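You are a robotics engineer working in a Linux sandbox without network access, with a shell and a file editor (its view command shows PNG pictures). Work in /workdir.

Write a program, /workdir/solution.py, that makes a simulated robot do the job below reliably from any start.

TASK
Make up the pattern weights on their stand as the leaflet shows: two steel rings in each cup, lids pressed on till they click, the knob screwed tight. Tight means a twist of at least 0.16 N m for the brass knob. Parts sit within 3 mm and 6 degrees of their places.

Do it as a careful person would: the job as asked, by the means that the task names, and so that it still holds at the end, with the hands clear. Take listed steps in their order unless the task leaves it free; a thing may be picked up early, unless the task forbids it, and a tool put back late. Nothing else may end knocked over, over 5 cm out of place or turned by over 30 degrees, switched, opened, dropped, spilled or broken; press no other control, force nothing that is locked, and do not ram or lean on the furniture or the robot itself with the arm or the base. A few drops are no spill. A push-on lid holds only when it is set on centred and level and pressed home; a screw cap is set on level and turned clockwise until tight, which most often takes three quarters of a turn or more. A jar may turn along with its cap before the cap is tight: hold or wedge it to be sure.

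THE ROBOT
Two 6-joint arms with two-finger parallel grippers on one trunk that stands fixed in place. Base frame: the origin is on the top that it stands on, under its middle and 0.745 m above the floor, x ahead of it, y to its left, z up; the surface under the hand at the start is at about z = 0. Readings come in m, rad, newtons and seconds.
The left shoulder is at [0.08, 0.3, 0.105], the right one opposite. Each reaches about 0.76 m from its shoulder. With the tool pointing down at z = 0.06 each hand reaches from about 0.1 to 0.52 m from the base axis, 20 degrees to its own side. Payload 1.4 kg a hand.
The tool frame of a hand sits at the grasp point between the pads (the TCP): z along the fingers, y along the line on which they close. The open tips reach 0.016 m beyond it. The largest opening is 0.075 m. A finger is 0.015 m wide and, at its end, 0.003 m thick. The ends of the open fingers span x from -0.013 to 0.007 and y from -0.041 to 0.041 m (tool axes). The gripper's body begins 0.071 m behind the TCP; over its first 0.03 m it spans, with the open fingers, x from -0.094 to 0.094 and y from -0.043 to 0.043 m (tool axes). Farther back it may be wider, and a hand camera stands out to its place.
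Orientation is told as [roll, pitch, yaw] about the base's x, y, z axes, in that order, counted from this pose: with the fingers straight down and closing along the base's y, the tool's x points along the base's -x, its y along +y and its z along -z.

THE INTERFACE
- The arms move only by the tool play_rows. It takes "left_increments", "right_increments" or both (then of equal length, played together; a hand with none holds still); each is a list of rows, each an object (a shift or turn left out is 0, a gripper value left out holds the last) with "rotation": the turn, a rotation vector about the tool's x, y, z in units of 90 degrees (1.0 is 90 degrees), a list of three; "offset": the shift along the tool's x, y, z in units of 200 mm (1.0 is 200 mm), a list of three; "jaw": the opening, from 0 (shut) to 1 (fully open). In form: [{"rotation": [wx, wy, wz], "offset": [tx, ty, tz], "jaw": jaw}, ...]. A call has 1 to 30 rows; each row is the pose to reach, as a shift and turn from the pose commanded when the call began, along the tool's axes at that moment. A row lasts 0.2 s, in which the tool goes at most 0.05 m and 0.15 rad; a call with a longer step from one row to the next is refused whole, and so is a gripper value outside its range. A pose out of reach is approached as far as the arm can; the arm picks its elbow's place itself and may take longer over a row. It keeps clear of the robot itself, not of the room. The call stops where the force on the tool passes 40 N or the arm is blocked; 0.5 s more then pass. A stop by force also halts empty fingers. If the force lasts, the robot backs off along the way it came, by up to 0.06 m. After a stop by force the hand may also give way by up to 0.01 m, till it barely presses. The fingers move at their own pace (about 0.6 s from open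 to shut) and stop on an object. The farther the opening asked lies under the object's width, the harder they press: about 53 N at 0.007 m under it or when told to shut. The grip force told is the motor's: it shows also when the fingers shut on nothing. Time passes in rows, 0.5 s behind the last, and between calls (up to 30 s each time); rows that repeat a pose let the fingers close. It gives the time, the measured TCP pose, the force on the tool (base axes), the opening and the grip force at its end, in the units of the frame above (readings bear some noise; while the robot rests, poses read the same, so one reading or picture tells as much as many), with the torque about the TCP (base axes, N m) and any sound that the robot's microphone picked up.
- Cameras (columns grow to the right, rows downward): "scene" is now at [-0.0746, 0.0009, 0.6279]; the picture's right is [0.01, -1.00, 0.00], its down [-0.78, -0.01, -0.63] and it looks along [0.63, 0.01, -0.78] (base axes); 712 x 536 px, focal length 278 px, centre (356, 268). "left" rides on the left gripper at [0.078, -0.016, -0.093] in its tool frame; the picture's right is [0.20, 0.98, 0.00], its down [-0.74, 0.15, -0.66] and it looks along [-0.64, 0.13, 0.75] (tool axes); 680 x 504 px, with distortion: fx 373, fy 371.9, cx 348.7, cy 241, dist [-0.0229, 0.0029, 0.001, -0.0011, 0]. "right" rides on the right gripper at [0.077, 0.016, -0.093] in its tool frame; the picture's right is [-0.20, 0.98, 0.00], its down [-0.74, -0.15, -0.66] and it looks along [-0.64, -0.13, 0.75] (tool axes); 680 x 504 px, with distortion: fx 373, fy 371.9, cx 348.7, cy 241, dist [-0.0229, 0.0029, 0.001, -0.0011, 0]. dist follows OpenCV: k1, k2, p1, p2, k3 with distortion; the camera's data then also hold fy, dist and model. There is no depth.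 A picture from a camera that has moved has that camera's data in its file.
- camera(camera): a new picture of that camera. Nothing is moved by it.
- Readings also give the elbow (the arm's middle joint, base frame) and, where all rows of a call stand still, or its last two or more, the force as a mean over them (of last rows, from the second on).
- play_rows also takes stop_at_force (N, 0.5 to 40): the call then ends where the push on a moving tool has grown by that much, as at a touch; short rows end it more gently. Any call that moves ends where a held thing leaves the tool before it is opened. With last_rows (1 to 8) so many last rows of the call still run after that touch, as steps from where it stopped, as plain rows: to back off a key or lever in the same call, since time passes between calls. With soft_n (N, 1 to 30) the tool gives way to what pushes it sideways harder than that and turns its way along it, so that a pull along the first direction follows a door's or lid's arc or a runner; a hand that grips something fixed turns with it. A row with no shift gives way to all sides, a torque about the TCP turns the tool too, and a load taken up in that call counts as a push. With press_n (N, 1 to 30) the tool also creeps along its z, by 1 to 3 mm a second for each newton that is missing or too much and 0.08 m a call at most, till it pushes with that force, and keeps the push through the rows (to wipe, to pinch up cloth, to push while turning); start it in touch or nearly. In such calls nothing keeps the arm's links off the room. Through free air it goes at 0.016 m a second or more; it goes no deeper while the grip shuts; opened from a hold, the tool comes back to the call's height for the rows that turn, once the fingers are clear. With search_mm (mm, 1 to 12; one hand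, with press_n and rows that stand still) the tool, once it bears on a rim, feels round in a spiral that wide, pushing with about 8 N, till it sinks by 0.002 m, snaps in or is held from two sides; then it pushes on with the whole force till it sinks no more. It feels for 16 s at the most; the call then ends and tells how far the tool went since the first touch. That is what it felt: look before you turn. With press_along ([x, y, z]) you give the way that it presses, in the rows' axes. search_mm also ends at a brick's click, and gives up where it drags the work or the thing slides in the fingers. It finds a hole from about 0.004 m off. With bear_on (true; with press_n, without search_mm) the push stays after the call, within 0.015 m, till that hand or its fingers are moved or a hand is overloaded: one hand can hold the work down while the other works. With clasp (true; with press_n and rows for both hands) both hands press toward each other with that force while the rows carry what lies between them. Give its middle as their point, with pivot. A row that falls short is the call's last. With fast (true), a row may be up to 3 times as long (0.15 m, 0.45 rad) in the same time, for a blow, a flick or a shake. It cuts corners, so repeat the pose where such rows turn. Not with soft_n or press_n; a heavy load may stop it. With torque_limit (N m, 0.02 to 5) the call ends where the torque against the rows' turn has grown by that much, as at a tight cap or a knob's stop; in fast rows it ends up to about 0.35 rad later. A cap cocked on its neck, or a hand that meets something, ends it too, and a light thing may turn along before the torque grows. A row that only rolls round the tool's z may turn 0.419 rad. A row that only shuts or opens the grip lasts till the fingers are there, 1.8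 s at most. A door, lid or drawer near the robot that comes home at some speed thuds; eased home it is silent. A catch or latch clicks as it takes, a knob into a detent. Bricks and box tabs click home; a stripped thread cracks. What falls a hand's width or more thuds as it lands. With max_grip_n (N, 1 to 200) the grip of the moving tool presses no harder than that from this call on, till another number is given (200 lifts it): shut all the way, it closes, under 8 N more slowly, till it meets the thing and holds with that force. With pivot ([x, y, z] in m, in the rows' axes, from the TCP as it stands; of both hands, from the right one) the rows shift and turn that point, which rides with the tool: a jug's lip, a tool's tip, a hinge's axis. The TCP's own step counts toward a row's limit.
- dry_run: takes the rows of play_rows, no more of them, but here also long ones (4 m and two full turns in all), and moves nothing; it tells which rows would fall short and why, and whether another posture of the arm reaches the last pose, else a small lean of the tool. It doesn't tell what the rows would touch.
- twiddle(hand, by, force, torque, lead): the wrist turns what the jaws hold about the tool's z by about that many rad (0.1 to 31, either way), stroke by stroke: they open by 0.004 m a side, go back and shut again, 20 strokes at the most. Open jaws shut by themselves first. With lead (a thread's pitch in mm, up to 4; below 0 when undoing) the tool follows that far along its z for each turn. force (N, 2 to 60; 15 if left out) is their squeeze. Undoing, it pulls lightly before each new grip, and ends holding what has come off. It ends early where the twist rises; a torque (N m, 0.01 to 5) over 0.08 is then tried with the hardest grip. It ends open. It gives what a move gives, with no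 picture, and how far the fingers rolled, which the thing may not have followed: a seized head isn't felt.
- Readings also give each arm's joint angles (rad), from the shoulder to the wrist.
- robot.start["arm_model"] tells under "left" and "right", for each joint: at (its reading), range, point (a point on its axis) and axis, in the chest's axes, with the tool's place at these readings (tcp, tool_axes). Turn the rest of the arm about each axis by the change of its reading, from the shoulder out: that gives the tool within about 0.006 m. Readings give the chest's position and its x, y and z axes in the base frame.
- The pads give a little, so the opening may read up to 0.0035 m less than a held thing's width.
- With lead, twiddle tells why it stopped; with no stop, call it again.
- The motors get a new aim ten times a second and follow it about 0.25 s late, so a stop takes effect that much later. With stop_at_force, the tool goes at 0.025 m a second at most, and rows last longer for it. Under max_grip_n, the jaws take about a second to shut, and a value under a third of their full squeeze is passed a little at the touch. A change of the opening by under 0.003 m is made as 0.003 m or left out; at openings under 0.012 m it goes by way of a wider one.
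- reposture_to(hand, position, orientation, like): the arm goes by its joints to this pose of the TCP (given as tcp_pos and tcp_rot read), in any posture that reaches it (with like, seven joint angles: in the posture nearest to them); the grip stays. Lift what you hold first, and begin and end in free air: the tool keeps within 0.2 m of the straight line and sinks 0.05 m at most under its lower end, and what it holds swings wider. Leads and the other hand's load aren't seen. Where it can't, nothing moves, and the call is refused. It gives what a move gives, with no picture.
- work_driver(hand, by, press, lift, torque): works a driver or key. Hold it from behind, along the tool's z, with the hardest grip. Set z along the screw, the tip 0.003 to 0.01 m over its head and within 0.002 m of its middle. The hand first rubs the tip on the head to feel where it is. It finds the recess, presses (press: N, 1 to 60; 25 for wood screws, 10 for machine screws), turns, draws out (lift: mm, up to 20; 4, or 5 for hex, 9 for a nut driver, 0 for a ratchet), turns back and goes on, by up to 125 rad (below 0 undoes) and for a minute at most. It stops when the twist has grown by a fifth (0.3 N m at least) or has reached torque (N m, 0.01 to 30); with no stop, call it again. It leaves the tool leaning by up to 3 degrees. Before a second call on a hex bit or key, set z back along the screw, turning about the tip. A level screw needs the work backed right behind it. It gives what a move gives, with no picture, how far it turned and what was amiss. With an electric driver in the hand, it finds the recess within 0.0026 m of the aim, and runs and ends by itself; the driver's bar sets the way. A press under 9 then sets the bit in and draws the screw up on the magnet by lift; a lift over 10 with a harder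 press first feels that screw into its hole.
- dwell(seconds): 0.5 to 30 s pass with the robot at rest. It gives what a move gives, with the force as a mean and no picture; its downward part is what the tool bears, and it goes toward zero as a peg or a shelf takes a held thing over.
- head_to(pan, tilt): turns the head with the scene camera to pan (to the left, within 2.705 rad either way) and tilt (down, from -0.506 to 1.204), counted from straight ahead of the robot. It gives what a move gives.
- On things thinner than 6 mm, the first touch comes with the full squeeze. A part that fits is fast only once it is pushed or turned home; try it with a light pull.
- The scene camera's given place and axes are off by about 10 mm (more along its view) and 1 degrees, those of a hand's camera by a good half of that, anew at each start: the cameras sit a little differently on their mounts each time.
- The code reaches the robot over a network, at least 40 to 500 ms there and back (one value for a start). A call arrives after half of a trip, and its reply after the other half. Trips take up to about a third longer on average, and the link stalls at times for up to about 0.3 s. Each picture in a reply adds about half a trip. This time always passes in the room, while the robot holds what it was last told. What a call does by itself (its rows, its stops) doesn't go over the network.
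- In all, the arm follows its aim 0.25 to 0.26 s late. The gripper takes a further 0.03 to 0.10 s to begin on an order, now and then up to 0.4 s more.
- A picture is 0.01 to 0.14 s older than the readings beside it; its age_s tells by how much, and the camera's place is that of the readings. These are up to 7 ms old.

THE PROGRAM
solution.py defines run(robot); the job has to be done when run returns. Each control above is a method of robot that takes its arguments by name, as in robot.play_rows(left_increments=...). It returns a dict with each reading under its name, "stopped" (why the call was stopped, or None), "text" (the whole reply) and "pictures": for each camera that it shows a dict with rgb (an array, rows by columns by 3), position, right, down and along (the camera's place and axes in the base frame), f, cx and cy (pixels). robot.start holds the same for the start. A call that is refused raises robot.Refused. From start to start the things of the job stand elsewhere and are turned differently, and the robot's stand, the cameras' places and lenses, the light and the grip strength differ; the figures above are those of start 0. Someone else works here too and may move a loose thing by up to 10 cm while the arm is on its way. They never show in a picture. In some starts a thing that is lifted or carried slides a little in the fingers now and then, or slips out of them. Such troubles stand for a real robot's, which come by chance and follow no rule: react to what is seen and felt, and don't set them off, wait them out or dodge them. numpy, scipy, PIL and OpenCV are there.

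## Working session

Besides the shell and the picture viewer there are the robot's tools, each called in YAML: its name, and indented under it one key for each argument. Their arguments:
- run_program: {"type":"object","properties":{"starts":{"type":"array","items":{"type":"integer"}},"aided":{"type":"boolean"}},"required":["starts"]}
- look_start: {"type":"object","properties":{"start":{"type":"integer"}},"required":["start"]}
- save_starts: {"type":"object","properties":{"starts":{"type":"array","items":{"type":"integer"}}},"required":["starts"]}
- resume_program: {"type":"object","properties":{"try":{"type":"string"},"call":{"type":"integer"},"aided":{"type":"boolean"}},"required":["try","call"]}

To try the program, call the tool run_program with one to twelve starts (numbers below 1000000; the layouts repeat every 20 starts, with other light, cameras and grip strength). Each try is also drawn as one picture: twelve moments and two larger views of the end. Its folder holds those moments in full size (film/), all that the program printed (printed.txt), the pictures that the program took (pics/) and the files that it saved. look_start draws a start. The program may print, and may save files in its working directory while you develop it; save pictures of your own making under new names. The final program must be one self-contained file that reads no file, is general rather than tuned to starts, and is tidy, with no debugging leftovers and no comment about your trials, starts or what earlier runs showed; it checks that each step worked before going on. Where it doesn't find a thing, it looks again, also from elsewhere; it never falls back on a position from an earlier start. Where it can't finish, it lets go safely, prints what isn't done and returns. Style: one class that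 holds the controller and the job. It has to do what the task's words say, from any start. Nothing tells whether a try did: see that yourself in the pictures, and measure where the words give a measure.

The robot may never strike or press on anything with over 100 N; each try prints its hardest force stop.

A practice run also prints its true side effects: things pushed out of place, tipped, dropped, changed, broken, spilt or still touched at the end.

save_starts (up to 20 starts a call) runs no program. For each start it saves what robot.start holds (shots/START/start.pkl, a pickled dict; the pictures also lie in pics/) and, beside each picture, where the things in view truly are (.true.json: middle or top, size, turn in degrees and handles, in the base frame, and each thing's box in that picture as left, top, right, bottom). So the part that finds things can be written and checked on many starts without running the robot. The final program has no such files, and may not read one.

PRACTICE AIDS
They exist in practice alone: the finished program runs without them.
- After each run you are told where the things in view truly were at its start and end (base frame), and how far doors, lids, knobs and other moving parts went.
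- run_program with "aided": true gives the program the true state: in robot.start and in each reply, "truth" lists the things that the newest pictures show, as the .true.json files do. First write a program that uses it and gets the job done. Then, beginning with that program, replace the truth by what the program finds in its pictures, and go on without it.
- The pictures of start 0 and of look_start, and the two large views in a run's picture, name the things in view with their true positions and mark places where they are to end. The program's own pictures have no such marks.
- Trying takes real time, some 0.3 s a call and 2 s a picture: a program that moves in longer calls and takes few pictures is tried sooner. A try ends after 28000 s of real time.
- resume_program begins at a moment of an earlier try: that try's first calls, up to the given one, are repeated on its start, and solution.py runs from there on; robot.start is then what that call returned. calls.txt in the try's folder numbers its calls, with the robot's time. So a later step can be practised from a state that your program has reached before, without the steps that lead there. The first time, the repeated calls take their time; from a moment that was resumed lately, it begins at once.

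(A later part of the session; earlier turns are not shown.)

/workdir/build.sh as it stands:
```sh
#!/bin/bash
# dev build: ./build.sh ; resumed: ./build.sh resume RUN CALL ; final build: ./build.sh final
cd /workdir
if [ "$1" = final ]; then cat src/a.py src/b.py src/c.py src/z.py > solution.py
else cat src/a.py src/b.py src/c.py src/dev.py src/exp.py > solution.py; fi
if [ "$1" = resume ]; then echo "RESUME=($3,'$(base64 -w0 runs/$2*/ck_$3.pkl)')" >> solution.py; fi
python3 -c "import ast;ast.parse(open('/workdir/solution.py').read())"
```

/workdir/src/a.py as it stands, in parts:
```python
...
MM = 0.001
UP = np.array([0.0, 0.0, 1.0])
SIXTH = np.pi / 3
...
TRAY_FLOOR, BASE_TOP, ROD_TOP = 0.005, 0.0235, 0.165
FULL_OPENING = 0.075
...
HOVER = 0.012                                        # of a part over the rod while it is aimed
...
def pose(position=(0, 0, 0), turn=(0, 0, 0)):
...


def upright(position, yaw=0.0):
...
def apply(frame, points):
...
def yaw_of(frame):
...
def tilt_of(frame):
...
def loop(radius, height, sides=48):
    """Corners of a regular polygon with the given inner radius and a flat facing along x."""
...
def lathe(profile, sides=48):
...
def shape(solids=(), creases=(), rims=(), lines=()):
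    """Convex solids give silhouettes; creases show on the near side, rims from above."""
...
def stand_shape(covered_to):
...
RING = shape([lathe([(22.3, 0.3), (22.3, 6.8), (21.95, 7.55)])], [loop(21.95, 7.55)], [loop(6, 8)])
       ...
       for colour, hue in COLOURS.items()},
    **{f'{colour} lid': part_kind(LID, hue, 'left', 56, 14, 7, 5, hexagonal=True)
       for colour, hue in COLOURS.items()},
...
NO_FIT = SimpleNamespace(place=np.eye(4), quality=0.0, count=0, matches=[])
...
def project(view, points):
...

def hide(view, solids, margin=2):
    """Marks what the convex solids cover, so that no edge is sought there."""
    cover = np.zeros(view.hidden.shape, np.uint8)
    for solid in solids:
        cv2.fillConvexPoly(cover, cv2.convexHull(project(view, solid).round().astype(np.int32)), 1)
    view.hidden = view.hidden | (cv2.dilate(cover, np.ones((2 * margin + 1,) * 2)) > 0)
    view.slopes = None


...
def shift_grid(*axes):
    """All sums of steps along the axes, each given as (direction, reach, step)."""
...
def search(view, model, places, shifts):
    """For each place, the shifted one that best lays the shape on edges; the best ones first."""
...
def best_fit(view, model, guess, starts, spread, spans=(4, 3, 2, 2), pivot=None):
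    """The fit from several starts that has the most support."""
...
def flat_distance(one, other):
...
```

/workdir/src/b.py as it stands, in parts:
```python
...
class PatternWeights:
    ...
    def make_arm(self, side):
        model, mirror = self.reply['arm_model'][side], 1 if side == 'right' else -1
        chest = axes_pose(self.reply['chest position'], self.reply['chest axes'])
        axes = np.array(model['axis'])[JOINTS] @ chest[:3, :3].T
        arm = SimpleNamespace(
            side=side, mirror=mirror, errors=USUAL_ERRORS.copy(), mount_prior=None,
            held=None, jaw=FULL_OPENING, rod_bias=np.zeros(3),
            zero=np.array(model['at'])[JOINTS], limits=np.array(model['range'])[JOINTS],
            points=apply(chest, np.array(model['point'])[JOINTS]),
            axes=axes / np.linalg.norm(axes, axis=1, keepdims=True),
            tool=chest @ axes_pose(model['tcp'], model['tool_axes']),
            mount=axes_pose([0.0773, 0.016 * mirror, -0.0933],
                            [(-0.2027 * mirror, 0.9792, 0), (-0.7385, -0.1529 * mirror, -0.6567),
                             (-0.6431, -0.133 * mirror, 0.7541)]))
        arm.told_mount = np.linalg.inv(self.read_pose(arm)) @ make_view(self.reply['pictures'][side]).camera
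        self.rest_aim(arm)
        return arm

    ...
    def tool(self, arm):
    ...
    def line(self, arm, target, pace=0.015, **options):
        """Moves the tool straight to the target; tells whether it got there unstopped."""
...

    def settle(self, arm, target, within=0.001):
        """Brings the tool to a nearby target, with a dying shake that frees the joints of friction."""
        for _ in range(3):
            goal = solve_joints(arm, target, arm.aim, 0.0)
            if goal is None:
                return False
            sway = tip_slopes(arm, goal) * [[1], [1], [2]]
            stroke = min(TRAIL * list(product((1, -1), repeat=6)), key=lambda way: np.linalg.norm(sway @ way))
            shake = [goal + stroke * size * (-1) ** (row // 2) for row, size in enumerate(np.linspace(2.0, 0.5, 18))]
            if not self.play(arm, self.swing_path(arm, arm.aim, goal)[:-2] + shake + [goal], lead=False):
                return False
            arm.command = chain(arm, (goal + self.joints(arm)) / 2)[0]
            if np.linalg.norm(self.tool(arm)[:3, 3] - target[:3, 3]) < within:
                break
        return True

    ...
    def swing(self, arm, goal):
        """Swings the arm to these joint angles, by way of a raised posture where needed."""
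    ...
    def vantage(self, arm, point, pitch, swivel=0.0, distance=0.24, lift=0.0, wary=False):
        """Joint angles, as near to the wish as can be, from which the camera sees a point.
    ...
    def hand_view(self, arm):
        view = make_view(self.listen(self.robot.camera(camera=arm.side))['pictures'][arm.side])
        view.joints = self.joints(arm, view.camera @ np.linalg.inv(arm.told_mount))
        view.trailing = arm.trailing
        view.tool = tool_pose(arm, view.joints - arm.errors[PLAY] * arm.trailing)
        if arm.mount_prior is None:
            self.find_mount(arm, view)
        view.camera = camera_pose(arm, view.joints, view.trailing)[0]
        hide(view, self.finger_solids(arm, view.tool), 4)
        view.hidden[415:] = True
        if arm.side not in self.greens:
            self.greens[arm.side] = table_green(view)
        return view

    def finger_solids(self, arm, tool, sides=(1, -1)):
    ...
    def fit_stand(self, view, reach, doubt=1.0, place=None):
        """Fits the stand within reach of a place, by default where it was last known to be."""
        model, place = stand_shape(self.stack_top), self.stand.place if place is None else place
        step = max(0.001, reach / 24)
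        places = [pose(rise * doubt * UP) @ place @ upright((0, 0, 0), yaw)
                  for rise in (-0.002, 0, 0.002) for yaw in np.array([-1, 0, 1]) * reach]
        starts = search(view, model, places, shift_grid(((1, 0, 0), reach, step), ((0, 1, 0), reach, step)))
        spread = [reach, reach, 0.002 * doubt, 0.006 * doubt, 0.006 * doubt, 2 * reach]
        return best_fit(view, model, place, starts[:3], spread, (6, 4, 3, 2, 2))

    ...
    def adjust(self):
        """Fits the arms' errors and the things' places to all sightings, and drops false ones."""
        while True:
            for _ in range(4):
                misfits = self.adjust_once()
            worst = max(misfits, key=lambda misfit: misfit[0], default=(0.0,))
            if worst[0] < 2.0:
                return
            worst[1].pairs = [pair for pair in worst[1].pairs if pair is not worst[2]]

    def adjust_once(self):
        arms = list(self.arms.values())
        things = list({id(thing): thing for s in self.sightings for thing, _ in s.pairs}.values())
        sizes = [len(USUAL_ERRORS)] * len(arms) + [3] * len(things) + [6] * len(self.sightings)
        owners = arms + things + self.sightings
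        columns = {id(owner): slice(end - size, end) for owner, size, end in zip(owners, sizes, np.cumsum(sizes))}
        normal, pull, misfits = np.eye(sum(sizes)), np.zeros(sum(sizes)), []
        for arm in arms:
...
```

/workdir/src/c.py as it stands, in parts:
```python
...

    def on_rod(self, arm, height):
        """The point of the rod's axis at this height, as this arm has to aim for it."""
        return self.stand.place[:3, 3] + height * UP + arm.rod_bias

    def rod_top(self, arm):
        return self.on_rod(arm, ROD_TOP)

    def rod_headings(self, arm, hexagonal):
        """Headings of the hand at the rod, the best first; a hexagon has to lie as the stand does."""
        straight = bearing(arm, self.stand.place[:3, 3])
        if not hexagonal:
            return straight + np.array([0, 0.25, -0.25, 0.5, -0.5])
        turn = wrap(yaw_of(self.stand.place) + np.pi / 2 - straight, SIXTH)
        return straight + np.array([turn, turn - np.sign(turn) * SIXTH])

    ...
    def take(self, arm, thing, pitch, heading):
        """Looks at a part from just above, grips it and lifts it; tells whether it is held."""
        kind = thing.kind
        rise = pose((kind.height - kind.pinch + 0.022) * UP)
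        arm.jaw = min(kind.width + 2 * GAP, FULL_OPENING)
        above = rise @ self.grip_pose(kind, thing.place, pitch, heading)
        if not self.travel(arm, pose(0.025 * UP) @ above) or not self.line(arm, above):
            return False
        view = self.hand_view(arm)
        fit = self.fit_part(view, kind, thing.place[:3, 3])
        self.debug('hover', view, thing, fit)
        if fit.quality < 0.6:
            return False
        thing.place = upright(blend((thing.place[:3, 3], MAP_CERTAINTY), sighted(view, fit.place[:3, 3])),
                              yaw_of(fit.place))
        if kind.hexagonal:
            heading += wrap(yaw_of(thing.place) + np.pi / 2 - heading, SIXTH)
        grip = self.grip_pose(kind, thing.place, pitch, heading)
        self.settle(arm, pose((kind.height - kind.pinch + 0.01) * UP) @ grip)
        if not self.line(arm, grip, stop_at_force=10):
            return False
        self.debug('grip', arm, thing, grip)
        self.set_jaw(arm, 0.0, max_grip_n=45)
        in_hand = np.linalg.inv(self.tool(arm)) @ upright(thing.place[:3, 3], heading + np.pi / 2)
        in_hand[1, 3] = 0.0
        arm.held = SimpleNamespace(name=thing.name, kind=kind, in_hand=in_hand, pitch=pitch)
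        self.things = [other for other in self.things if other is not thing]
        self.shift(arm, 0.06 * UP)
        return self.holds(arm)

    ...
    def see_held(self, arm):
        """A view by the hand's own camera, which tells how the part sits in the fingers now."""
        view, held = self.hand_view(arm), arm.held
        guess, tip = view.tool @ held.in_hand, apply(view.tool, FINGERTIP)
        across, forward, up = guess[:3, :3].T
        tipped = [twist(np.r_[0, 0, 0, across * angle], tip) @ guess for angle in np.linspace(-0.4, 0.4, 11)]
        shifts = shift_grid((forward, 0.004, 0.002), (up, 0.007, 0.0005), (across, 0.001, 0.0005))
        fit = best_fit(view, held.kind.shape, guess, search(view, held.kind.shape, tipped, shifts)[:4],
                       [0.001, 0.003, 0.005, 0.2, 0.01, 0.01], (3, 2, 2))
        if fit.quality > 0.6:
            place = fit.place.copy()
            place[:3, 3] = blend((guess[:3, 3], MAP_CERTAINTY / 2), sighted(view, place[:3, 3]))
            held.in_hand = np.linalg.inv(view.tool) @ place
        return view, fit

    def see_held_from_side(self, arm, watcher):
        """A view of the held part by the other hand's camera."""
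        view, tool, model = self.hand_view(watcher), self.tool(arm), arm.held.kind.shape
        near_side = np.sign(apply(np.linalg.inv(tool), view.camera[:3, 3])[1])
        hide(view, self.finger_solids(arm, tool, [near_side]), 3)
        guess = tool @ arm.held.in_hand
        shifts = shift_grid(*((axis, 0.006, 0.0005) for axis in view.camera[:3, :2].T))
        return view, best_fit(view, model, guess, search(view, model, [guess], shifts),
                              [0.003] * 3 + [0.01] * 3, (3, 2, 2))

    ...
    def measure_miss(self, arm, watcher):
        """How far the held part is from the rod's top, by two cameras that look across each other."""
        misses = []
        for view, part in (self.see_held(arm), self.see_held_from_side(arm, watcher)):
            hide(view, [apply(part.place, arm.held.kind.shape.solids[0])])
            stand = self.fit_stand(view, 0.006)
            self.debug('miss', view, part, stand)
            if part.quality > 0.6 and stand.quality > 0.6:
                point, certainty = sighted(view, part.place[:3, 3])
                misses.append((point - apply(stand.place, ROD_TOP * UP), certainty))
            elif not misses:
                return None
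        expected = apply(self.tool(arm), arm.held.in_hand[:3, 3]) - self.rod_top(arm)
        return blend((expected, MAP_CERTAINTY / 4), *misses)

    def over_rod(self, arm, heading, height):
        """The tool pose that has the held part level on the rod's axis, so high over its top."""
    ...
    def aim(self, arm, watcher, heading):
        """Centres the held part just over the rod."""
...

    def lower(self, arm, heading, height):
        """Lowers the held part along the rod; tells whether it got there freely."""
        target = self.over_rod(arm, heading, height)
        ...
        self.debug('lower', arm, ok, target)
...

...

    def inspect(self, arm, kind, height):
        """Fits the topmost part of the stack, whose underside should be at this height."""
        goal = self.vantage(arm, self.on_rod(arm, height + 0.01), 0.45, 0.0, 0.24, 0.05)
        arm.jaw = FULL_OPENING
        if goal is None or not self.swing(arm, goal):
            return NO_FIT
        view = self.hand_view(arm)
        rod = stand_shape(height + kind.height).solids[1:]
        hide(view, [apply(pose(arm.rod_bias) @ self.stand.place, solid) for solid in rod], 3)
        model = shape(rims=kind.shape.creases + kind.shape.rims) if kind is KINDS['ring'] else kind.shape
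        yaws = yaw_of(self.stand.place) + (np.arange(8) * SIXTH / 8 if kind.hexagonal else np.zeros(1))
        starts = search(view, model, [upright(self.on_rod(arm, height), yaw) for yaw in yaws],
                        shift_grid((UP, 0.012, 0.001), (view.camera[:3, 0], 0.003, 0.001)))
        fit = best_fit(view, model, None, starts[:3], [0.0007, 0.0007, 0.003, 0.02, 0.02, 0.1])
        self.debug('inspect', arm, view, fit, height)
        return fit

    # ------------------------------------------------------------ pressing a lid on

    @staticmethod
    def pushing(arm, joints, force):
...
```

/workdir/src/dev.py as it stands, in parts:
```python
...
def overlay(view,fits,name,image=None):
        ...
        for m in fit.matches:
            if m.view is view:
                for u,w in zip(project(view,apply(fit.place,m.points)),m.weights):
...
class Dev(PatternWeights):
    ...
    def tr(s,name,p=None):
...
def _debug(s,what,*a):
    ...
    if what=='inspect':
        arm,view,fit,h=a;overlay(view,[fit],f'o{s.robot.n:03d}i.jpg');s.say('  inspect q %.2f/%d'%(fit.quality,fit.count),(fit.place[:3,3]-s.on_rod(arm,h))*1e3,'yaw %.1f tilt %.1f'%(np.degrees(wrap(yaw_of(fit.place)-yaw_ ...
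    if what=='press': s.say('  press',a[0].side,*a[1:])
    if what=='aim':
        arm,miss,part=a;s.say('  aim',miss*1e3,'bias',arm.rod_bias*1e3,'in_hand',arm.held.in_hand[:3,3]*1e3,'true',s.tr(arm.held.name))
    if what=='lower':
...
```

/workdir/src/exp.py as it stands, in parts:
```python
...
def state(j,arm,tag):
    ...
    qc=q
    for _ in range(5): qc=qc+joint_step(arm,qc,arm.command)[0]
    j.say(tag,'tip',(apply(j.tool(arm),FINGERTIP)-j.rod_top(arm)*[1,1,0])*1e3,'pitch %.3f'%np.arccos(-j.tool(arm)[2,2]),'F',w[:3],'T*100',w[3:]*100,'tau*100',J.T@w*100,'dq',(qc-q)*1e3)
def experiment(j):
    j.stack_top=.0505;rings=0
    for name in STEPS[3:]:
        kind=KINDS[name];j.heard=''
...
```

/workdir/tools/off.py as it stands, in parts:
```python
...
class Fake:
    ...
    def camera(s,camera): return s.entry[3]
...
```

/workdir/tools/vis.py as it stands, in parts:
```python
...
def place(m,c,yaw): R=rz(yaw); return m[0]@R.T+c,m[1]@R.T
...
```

```bash
cd /workdir && grep -v "view \|settle\|lower True" runs/021_start17/log.txt | cut -c1-220; grep settle runs/021_start17/log.txt | awk '{printf $3" "}'
```

```text
[141]   hover white lid q 0.99 [1.  0.3 1.3] blend [1.2 0.4 0.9]
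[145]   grip lag (fwd,left,up) [-0.8  0.9  0.2] tip z 13.1 [-0.6, 0.2, 0.7]
[147] take white lid True [62.  15.9] 0.0548 [1.2 0.4 0.9] [ 8.5  0.  21.7]
[154]   aim [-0.4 -1.6 10.8] bias [-1.   0.4  1. ] in_hand [ 8.3 -0.6 21.5] true (array([258.,  34., 183.]), -137.0, 1)
[165]   inspect q 1.00/88 [0.6 0.2 0.7] yaw 0.2 tilt 0.7 [('stand', 259, 35, 83, -78.0, 0)] [('cup', 259, 35, 37, 163.0, 0), ('ring', 259, 35, 40, -30.0, 0), ('lid', 259, 35, 53, -137.0, 0)]
[165]   press right 0.92 0.7966849278196908 (19, 22, 25, 28)
[174]   ! play_rows {} None ['heard: snap']
[176] checkpoint white lid 543.4
[181]   hover wooden cup q 0.86 [ 1.6 -0.5  1.3] blend [1.6 0.4 0.6]
[185]   grip lag (fwd,left,up) [-1.   0.2 -0.7] tip z 20.9 [-0.8, 1.0, 0.4]
[187] take wooden cup True [ 76.  120.5] 0.0552 [1.6 0.4 0.6] [16.6  0.  27.4]
[193]   aim [ 0.3  0.1 12.3] bias [-0.6  0.1  1.1] in_hand [15.5 -0.3 27.4] true (array([259.,  35.,  37.]), 163.0, 0)
[201]   inspect q 0.89/149 [ 0.7 -0.5 -2. ] yaw 0.2 tilt 0.6 [('stand', 259, 35, 83, -78.0, 0)] [('ring', 259, 35, 40, -30.0, 0), ('lid', 259, 35, 52, -137.0, 0), ('cup', 259, 35, 72, 163.0, 0)]
[201] checkpoint wooden cup 615.3
[205]   hover ring q 0.66 [0.3 2.1 0.5] blend [-0.1  1.7  0.6]
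[207]   grip lag (fwd,left,up) [-0.6 -0.1 -2.1] tip z 4.5 [-0.2, -0.9, 0.7]
[209] take ring True [70.  61.2] 0.0424 [-0.1  1.7  0.6] [ 5.2  0.  15.7]
[215]   aim [ 0.8  2.9 11.4] bias [ 0.1 -3.3  1.9] in_hand [ 5.1  0.8 16.3] true (array([259.,  38., 181.]), -75.0, 3)
[227]   inspect q 0.40/42 [-2.8  2.3 12. ] yaw -0.3 tilt 0.4 [('stand', 259, 35, 83, -78.0, 0)] [('lid', 259, 35, 52, -137.0, 0), ('ring', 259, 35, 67, -75.0, 0), ('cup', 259, 35, 72, 163.0, 0)]
[227] checkpoint ring 687.7
[230]   hover ring q 0.67 [0.8 1.1 1.2] blend [1.3 0.6 0.6]
[234]   grip lag (fwd,left,up) [-0.8 -0.6 -1.1] tip z 5.5 [0.3, -0.4, 1.3]
[236] take ring True [ 70.  -50.5] 0.0424 [1.3 0.6 0.6] [ 6.   0.  16.4]
[242]   aim [ 0.2  2.8 11.7] bias [-1.6 -4.8  2.8] in_hand [ 5.1  0.6 16.3] true (array([259.,  35.,  67.]), -75.0, 0)
[253]   inspect q 0.68/41 [-1.1  1.   0.1] yaw 0.2 tilt 1.2 [('stand', 259, 35, 83, -78.0, 0)] [('ring', 259, 35, 67, -75.0, 0), ('cup', 259, 35, 72, 163.0, 0), ('ring', 259, 35, 75, -18.0, 0)]
[253] checkpoint ring 768.0
[257]   hover wooden lid q 0.94 [ 1.1 -0.   0.6] blend [ 0.8 -0.1  0.5]
[260]   grip lag (fwd,left,up) [-0.4 -0.4 -0.2] tip z 12.3 [-0.9, 0.1, 0.7]
[262] take wooden lid True [70.  15.8] 0.0548 [ 0.8 -0.1  0.5] [ 9.9  0.  21.2]
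[269]   aim [ 0.4 -1.  12.6] bias [-1.1  1.3  1.2] in_hand [ 9.8 -0.4 21.2] true (array([259.,  35.,  52.]), -137.0, 0)
[279]   inspect q 0.98/91 [ 0.6 -0.7 -0.5] yaw 0.4 tilt 0.9 [('stand', 259, 35, 83, -78.0, 0)] [('cup', 259, 35, 72, 163.0, 0), ('ring', 259, 35, 75, -18.0, 0), ('lid', 259, 35, 88, -137.0, 0)]
[279]   press left 0.6 -0.6925629857305654 (19, 22, 25, 28)
[287]   ! play_rows {} None ['heard: snap']
[289] checkpoint wooden lid 876.8
[292]   hover purple cup q 0.89 [0.5 0.1 0.5] blend [0.5 0.3 0.3]
[295]   grip lag (fwd,left,up) [ 0.4  2.  -1.4] tip z 19.9 [0.2, 0.3, 1.0]
[297] take purple cup True [ 70.  120.6] 0.0552 [0.5 0.3 0.3] [15.9  0.  27.3]
[304]   aim [ 1.1  0.1 12.5] bias [-2.   0.3  1. ] in_hand [15.1 -0.3 27.4] true (array([259.,  35.,  37.]), 163.0, 0)
[313]   inspect q 0.96/155 [ 1.1 -0.8 -2.2] yaw -0.1 tilt 0.6 [('stand', 259, 35, 83, -78.0, 0)] [('ring', 259, 35, 75, -18.0, 0), ('lid', 260, 35, 88, -137.0, 0), ('cup', 258, 34, 108, 162.0, 0)]
[313] checkpoint purple cup 947.5
[318]   hover ring q 0.81 [ 5.8  1.4 -1.6] blend [1.1 0.8 0.7]
[322]   grip lag (fwd,left,up) [-1.5 -0.2 -1.2] tip z 5.5 [-0.4, -0.7, 1.0]
[324] take ring True [70.  21.6] 0.0424 [1.1 0.8 0.7] [ 4.5  0.  16.8]
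[331] Traceback (most recent call last):
  File "solution.py", line 1265, in run
    try: experiment(j)
         ~~~~~~~~~~^^^
  File "solution.py", line 1316, in experiment
    arm,other,heading=put(j,name)
                      ~~~^^^^^^^^
  File "solution.py", line 1301, in put
    assert j.aim(arm,other,heading)
           ~~~~~^^^^^^^^^^^^^^^^^^^
AssertionError

[331] end 1004.4 365.59558176994324
3 3 3 3 3 2 1 2 3 3 3 2 2 3 2 3 2 3 1 3 3 
```

```bash
cd /workdir && awk '$1~/\[(20[5-9]|2[1-4].|3[12].|33.)\]/' runs/021_start17/log.txt | grep "view \|settle\|lower\|aim" | cut -c1-170; grep settle runs/021_start17/log.txt | cut -c17- | tr '\n' ' '; python3 tools/ov.py 021 3 530 o227 o253 o331 o215 
```

```text
[206]   settle 1 [ 0.6 -0.5  0.2]
[213]   settle 2 [-0.1 -0.2  0.5]
[215]   view right q 0.91/102 0.79/112 d [ 1.2  3.7 10.9] stand [0.  1.3 1. ] tilt 1.3
[215]   view left q 0.90/49 0.81/148 d [ 0.8  3.4 11.7] stand [-1.3 -1.7 -0.2] tilt 1.5
[215]   aim [ 0.8  2.9 11.4] bias [ 0.1 -3.3  1.9] in_hand [ 5.1  0.8 16.3] true (array([259.,  38., 181.]), -75.0, 3)
[218]   settle 3 [-0.8  0.3  0.2]
[219]   lower True lag [ 0.   0.5 -0.9] tip z 156.9 [0.5, 1.4, 0.3]
[220]   lower True lag [-0.3 -0.3 -1. ] tip z 134.9 [0.6, 0.9, 0.5]
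[221]   lower True lag [-0.5  1.5 -0. ] tip z 89.4 [-0.7, 0.3, 0.0]
[233]   settle 3 [-0.8 -0.   0.4]
[240]   settle 3 [-1.1  0.5 -0. ]
[242]   view right q 0.76/105 0.81/115 d [-3.4 -2.2 13.8] stand [0.1 1.8 0.8] tilt 1.2
[242]   view left q 0.79/53 0.86/147 d [ 0.1  3.4 11.7] stand [-1.6 -2.2 -0.2] tilt 1.4
[242]   aim [ 0.2  2.8 11.7] bias [-1.6 -4.8  2.8] in_hand [ 5.1  0.6 16.3] true (array([259.,  35.,  67.]), -75.0, 0)
[244]   settle 2 [-0.4  0.5  0.1]
[245]   lower True lag [-0.  -0.6 -0.9] tip z 157.8 [0.8, 1.1, -1.3]
[246]   lower True lag [ 0.3  0.1 -0.2] tip z 136.6 [-0.2, 0.9, -0.1]
[247]   lower True lag [ 0.4  1.1 -0.1] tip z 90.2 [-0.6, -0.3, -0.7]
[321]   settle 3 [-0.1  0.  -0.9]
[329]   settle 3 [-0.5 -0.8 -1.2]
[331]   view right q 0.94/103 0.54/102 d [-0.2  0.3  9.4] stand [-0.5 -1.3  1.6] tilt 0.6
 [-0.3  0.3 -0.1]  [-0.4 -0.1 -0. ]  [-0.8  0.1 -0.2]  [0.7 0.  0.6]  [-0.2 -0.3 -0.7]  [ 0.5  0.5 -0.4]  [ 0.6 -0.5  0.2]  [-0.1 -0.2  0.5]  [-0.8  0.3  0.2]  [-0.8 -0.   0.4]  [-1.1  0.5 -0. ]  [-0.4  0.5  0.1]  [ 0.1 -0.5 -0.4]  [0.1 0.6 0.6]  [-0.4  0.  -0.1]  [-0.3  0.9 -0.1]  [ 0.2 -0.2  0.2]  [-0.  -0.3 -0.2]  [-0.4  0.1 -0.3]  [-0.1  0.  -0.9]  [-0.5 -0.8 -1.2] 
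```

View /workdir/my/t.png

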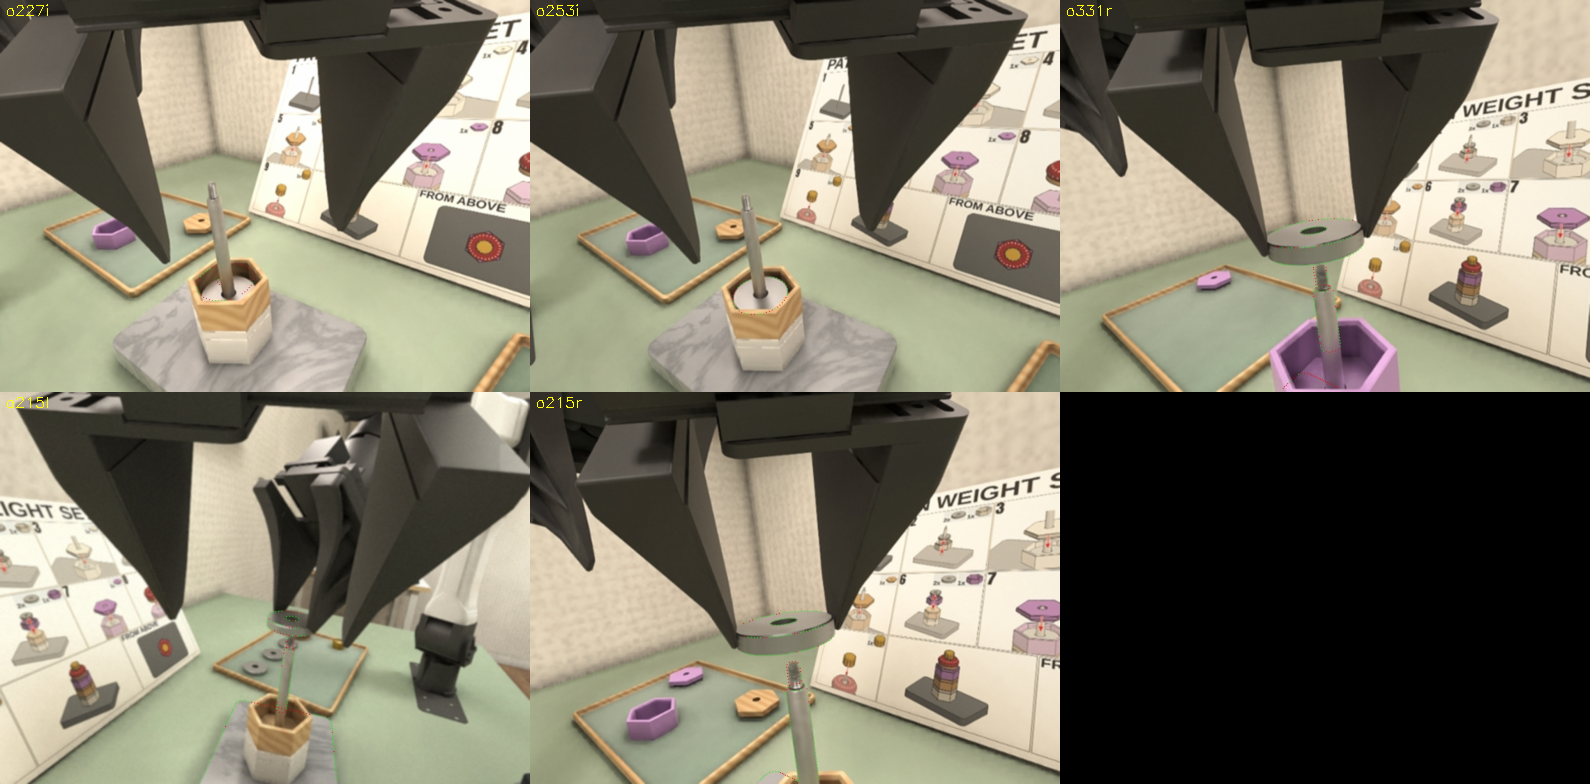

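```bash
cd /workdir && python3 - <<'E'
import re
p='/workdir/src/a.py';s=open(p).read()
s=s.replace("56, 14, 7, 5, hexagonal","56, 14, 7, 5.5, hexagonal")
s=s.replace('''def hide(view, solids, margin=2):
    """Marks what the convex solids cover, so that no edge is sought there."""
    cover = np.zeros(view.hidden.shape, np.uint8)
    for solid in solids:
        cv2.fillConvexPoly(cover, cv2.convexHull(project(view, solid).round().astype(np.int32)), 1)
    view.hidden = view.hidden | (cv2.dilate(cover, np.ones((2 * margin + 1,) * 2)) > 0)
    view.slopes = None
''','''def cover(view, solids, margin=2):
    """The pixels that the convex solids cover, with a margin."""
    mask = np.zeros(view.hidden.shape, np.uint8)
    for solid in solids:
        cv2.fillConvexPoly(mask, cv2.convexHull(project(view, solid).round().astype(np.int32)), 1)
    return cv2.dilate(mask, np.ones((2 * margin + 1,) * 2)) > 0


def without(view, mask):
    """The same view, but no edge is sought under the mask."""
    return SimpleNamespace(**{**vars(view), 'hidden': view.hidden | mask, 'slopes': None})
''')
open(p,'w').write(s)
p='/workdir/src/b.py';s=open(p).read()
s=s.replace('''        hide(view, self.finger_solids(arm, view.tool), 4)
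        view.hidden[415:] = True
''','''        view = without(view, cover(view, self.finger_solids(arm, view.tool), 4))
        view.hidden[415:] = True
''')
s=s.replace("held=None, jaw=FULL_OPENING, rod_bias=np.zeros(3),","held=None, jaw=FULL_OPENING,")
s=s.replace('''        step = max(0.001, reach / 24)
''','''        if self.stack_top > BASE_TOP:
            stack = apply(place, lathe([(31, BASE_TOP / MM), (31, self.stack_top / MM)]))
            view = without(view, cover(view, [stack]) & ~cover(view, [apply(place, rod) for rod in model.solids[1:]], 6))
        step = max(0.001, reach / 24)
''')
s=s.replace("def settle(self, arm, target, within=0.001):","def settle(self, arm, target, within=0.0012):")
open(p,'w').write(s)
p='/workdir/src/c.py';s=open(p).read()
a=s.index("    def on_rod(");b=s.index("    def rod_headings(")
s=s[:a]+'''    def on_rod(self, height):
        return self.stand.place[:3, 3] + height * UP

'''+s[b:]
s=s.replace("self.on_rod(arm, ","self.on_rod(").replace("self.rod_top(arm)","self.on_rod(ROD_TOP)")
s=s.replace("in_hand=in_hand, pitch=pitch)","in_hand=in_hand, pitch=pitch, bias=np.zeros(3))")
s=s.replace('''        shifts = shift_grid((forward, 0.004, 0.002), (up, 0.007, 0.0005), (across, 0.001, 0.0005))
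        fit = best_fit(view, held.kind.shape, guess, search(view, held.kind.shape, tipped, shifts)[:4],
                       [0.001, 0.003, 0.005, 0.2, 0.01, 0.01], (3, 2, 2))
''','''        shifts = shift_grid((up, 0.007, 0.0005), (across, 0.001, 0.0005))
        starts = [start for depth in np.linspace(-0.006, 0.006, 5)
                  for start in search(view, held.kind.shape, pose(depth * forward) @ tipped, shifts)[:2]]
        fit = best_fit(view, held.kind.shape, guess, starts, [0.001, 0.003, 0.005, 0.2, 0.01, 0.01], (3, 2, 2))
''')
s=s.replace("        hide(view, self.finger_solids(arm, tool, [near_side]), 3)\n","        view = without(view, cover(view, self.finger_solids(arm, tool, [near_side]), 3))\n")
s=s.replace('''            hide(view, [apply(part.place, arm.held.kind.shape.solids[0])])
            stand = self.fit_stand(view, 0.006)
''','''            stand = self.fit_stand(without(view, cover(view, [apply(part.place, arm.held.kind.shape.solids[0])])), 0.006)
''')
s=s.replace("arm.held.in_hand[:3, 3]) - self.on_rod(ROD_TOP)","arm.held.in_hand[:3, 3]) - self.on_rod(ROD_TOP) - arm.held.bias")
s=s.replace("        return upright(self.on_rod(ROD_TOP) + height * UP, heading + np.pi / 2) @ np.linalg.inv(arm.held.in_hand)","        part = upright(self.on_rod(ROD_TOP + height) + arm.held.bias, heading + np.pi / 2)\n        return part @ np.linalg.inv(arm.held.in_hand)")
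a=s.index("        for _ in range(4):\n            self.settle(arm, self.over_rod");b=s.index("    def lower(")
s=s[:a]+'''        for _ in range(4):
            miss = self.measure_miss(arm, watcher)
            if miss is None:
                return False
            part = self.tool(arm) @ arm.held.in_hand
            arm.held.bias = part[:3, 3] - miss - self.on_rod(ROD_TOP)
            self.debug('aim', arm, miss, part)
            if flat_distance(miss, 0) > 0.001 or tilt_of(part) > 0.04:
                self.settle(arm, self.over_rod(arm, heading, HOVER), 0.001)
            if flat_distance(miss, 0) < 0.004 and tilt_of(part) < 0.12:
                return True
        return False

'''+s[b:]
a=s.index("    def inspect(");b=s.index("    # ------------------------------------------------------------ pressing")
s=s[:a]+'''    def inspect(self, arm, kind, height):
        """Fits the topmost part of the stack, whose underside should be at this height."""
        goal = self.vantage(arm, self.on_rod(height + 0.015), 0.4, 0.0, 0.22, -0.08)
        arm.jaw = FULL_OPENING
        if goal is None or not self.swing(arm, goal):
            return NO_FIT
        view, model = self.hand_view(arm), kind.shape
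        view = without(view, cover(view, [apply(self.stand.place, rod)
                                          for rod in stand_shape(height + kind.height).solids[1:]], 3))
        if model is RING:
            model = shape(rims=RING.creases + RING.rims)
            view = without(view, ~cover(view, [apply(self.stand.place, loop(23.5, self.stack_top / MM, 6))], 0))
        yaws = yaw_of(self.stand.place) + (np.arange(8) * SIXTH / 8 if kind.hexagonal else np.zeros(1))
        starts = search(view, model, [upright(self.on_rod(height), yaw) for yaw in yaws],
                        shift_grid((UP, 0.008, 0.001), (view.camera[:3, 0], 0.003, 0.001)))
        fit = best_fit(view, model, None, starts[:3], [0.0007, 0.0007, 0.003, 0.02, 0.02, 0.1])
        self.debug('inspect', arm, view, fit, height)
        return fit

'''+s[b:]
open(p,'w').write(s)
p='/workdir/src/dev.py';s=open(p).read()
s=s.replace("s.on_rod(arm,h)","s.on_rod(h)").replace("arm.rod_bias*1e3","arm.held.bias*1e3").replace("if m.view is view:","if m.view.camera is view.camera:")
s=s.replace("'true',s.tr(arm.held.name))","'true',s.stack()[:1],s.stack()[-1:])")
open(p,'w').write(s)
p='/workdir/src/exp.py';s=open(p).read()
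s=s.replace("j.rod_top(arm)*[1,1,0]","j.on_rod(0)").replace("j.stack_top=.0505;rings=0","j.stack_top=.1215;rings=0").replace("STEPS[3:]","STEPS[9:]").replace("HOVER+.01));","HOVER+.01));").replace("    assert j.aim(","    j.line(arm,j.over_rod(arm,heading,HOVER))\n    assert j.aim(")
open(p,'w').write(s)
E
./build.sh resume 021 313; grep -n "hide(" solution.py
```

```text
(no output)
```

resume_program:
  try: "021_start17"
  call: 313
  aided: true

```text
start 17: the program ran to its end; ended at 1048 s after 36 calls; force stops 0; side effects: none; picture: runs/022_start17/film.png
truly, at the start (base frame, m): weight stand middle [0.338, 0.038, 0.083], turned -100.0 degrees; weight cup middle [0.267, 0.246, 0.018], turned -81.0 degrees; steel ring middle [0.271, -0.152, 0.009], turned -97.0 degrees; steel ring middle [0.366, -0.164, 0.009], turned -97.0 degrees; steel ring middle [0.263, -0.224, 0.009], turned -97.0 degrees; steel ring middle [0.357, -0.235, 0.009], turned -97.0 degrees; weight cup middle [0.252, 0.337, 0.018], turned -81.0 degrees; steel ring middle [0.254, -0.295, 0.009], turned -97.0 degrees; steel ring middle [0.348, -0.307, 0.009], turned -97.0 degrees; ring pincushion middle [0.34, -0.375, 0.018], turned -97.0 degrees; weight lid middle [0.35, 0.353, 0.012], turned -81.0 degrees; weight lid middle [0.366, 0.262, 0.012], turned -81.0 degrees; weight lid middle [0.335, 0.444, 0.012], turned -81.0 degrees; brass knob middle [0.246, -0.364, 0.015], turned -97.0 degrees; cup tray middle [0.301, 0.345, 0.007], turned -81.0 degrees; ring tray middle [0.308, -0.263, 0.007], turned -97.0 degrees
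truly, at the end (base frame, m): weight stand middle [0.259, 0.035, 0.083], turned -78.0 degrees; weight cup middle [0.259, 0.035, 0.037], turned 163.0 degrees; steel ring middle [0.392, -0.152, 0.009], turned -101.0 degrees; weight cup middle [0.258, 0.035, 0.072], turned 165.0 degrees; steel ring middle [0.259, 0.034, 0.102], turned -48.0 degrees; weight cup middle [0.259, 0.034, 0.108], turned 161.0 degrees; ring pincushion middle [0.341, -0.374, 0.018], turned -98.0 degrees; weight lid middle [0.259, 0.035, 0.052], turned -137.0 degrees; weight lid middle [0.258, 0.034, 0.088], turned -136.0 degrees; weight lid middle [0.335, 0.444, 0.012], turned -81.0 degrees; brass knob middle [0.247, -0.361, 0.015], turned -98.0 degrees; ring tray middle [0.312, -0.261, 0.007], turned -98.0 degrees; cup tray middle [0.301, 0.345, 0.007], turned -81.0 degrees; pattern weight set leaflet middle [0.566, 0.048, 0.133], turned -86.0 degrees
Traceback (most recent call last):
  File "solution.py", line 1272, in run
    try: experiment(j)
         ~~~~~~~~~~^^^
  File "solution.py", line 1324, in experiment
    arm,other,heading=put(j,name)
                      ~~~^^^^^^^^
  File "solution.py", line 1305, in put
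    assert ok
           ^^
AssertionError
```

```bash
cd /workdir && grep -v "settle\|lower True" runs/022_start17/log.txt | cut -c1-200; grep settle runs/022_start17/log.txt | awk '{printf $3" "}'
```

```text
[318]   hover ring q 0.79 [ 4.9  1.9 -1.7] blend [0.7 1.3 0.4]
[322]   grip lag (fwd,left,up) [-0.8  0.  -1.3] tip z 5.1 [-0.9, 0.4, -0.1]
[324] take ring True [70.  21.6] 0.0424 [0.7 1.3 0.4] [ 4.9  0.  16.2]
[328]   view right q 0.97/104 0.81/68 d [-0.3  1.5  0.3] stand [0.5 1.7 1.3] tilt 4.3
[328]   view left q 0.98/53 0.98/94 d [-0.4  1.3  1. ] stand [-1.8 -1.3 -0.1] tilt 4.6
[328]   aim [-0.5  0.8  0.8] bias [-1.1 -3.1  2.8] in_hand [ 5.4  0.8 17. ] true [('stand', 259, 35, 83, -78.0, 0)] [('ring', 258, 36, 170, -48.0, 6)]
[340]   inspect q 1.00/22 [ 0.5 -0.6 -3.4] yaw 0.3 tilt 0.5 [('stand', 259, 35, 83, -78.0, 0)] [('lid', 258, 34, 88, -136.0, 0), ('ring', 259, 34, 102, -48.0, 0), ('cup', 259, 34, 108, 161.0, 0)]
[340] checkpoint ring 1021.7
[344]   hover ring q 0.69 [ 4.6  2.8 -1.8] blend [0.5 1.4 0.4]
[347]   grip lag (fwd,left,up) [-1.3  0.5 -0.2] tip z 6.2 [-0.4, -0.5, 1.5]
[349] take ring False [70.  42.4] 0.0 [0.5 1.4 0.4] [ 4.5  0.  16.3]
[349] Traceback (most recent call last):
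  File "solution.py", line 1272, in run
    try: experiment(j)
         ~~~~~~~~~~^^^
  File "solution.py", line 1324, in experiment
    arm,other,heading=put(j,name)
                      ~~~^^^^^^^^
  File "solution.py", line 1305, in put
    assert ok
           ^^
AssertionError

[349] end 1048.2 54.25872206687927
3 3 2 
```

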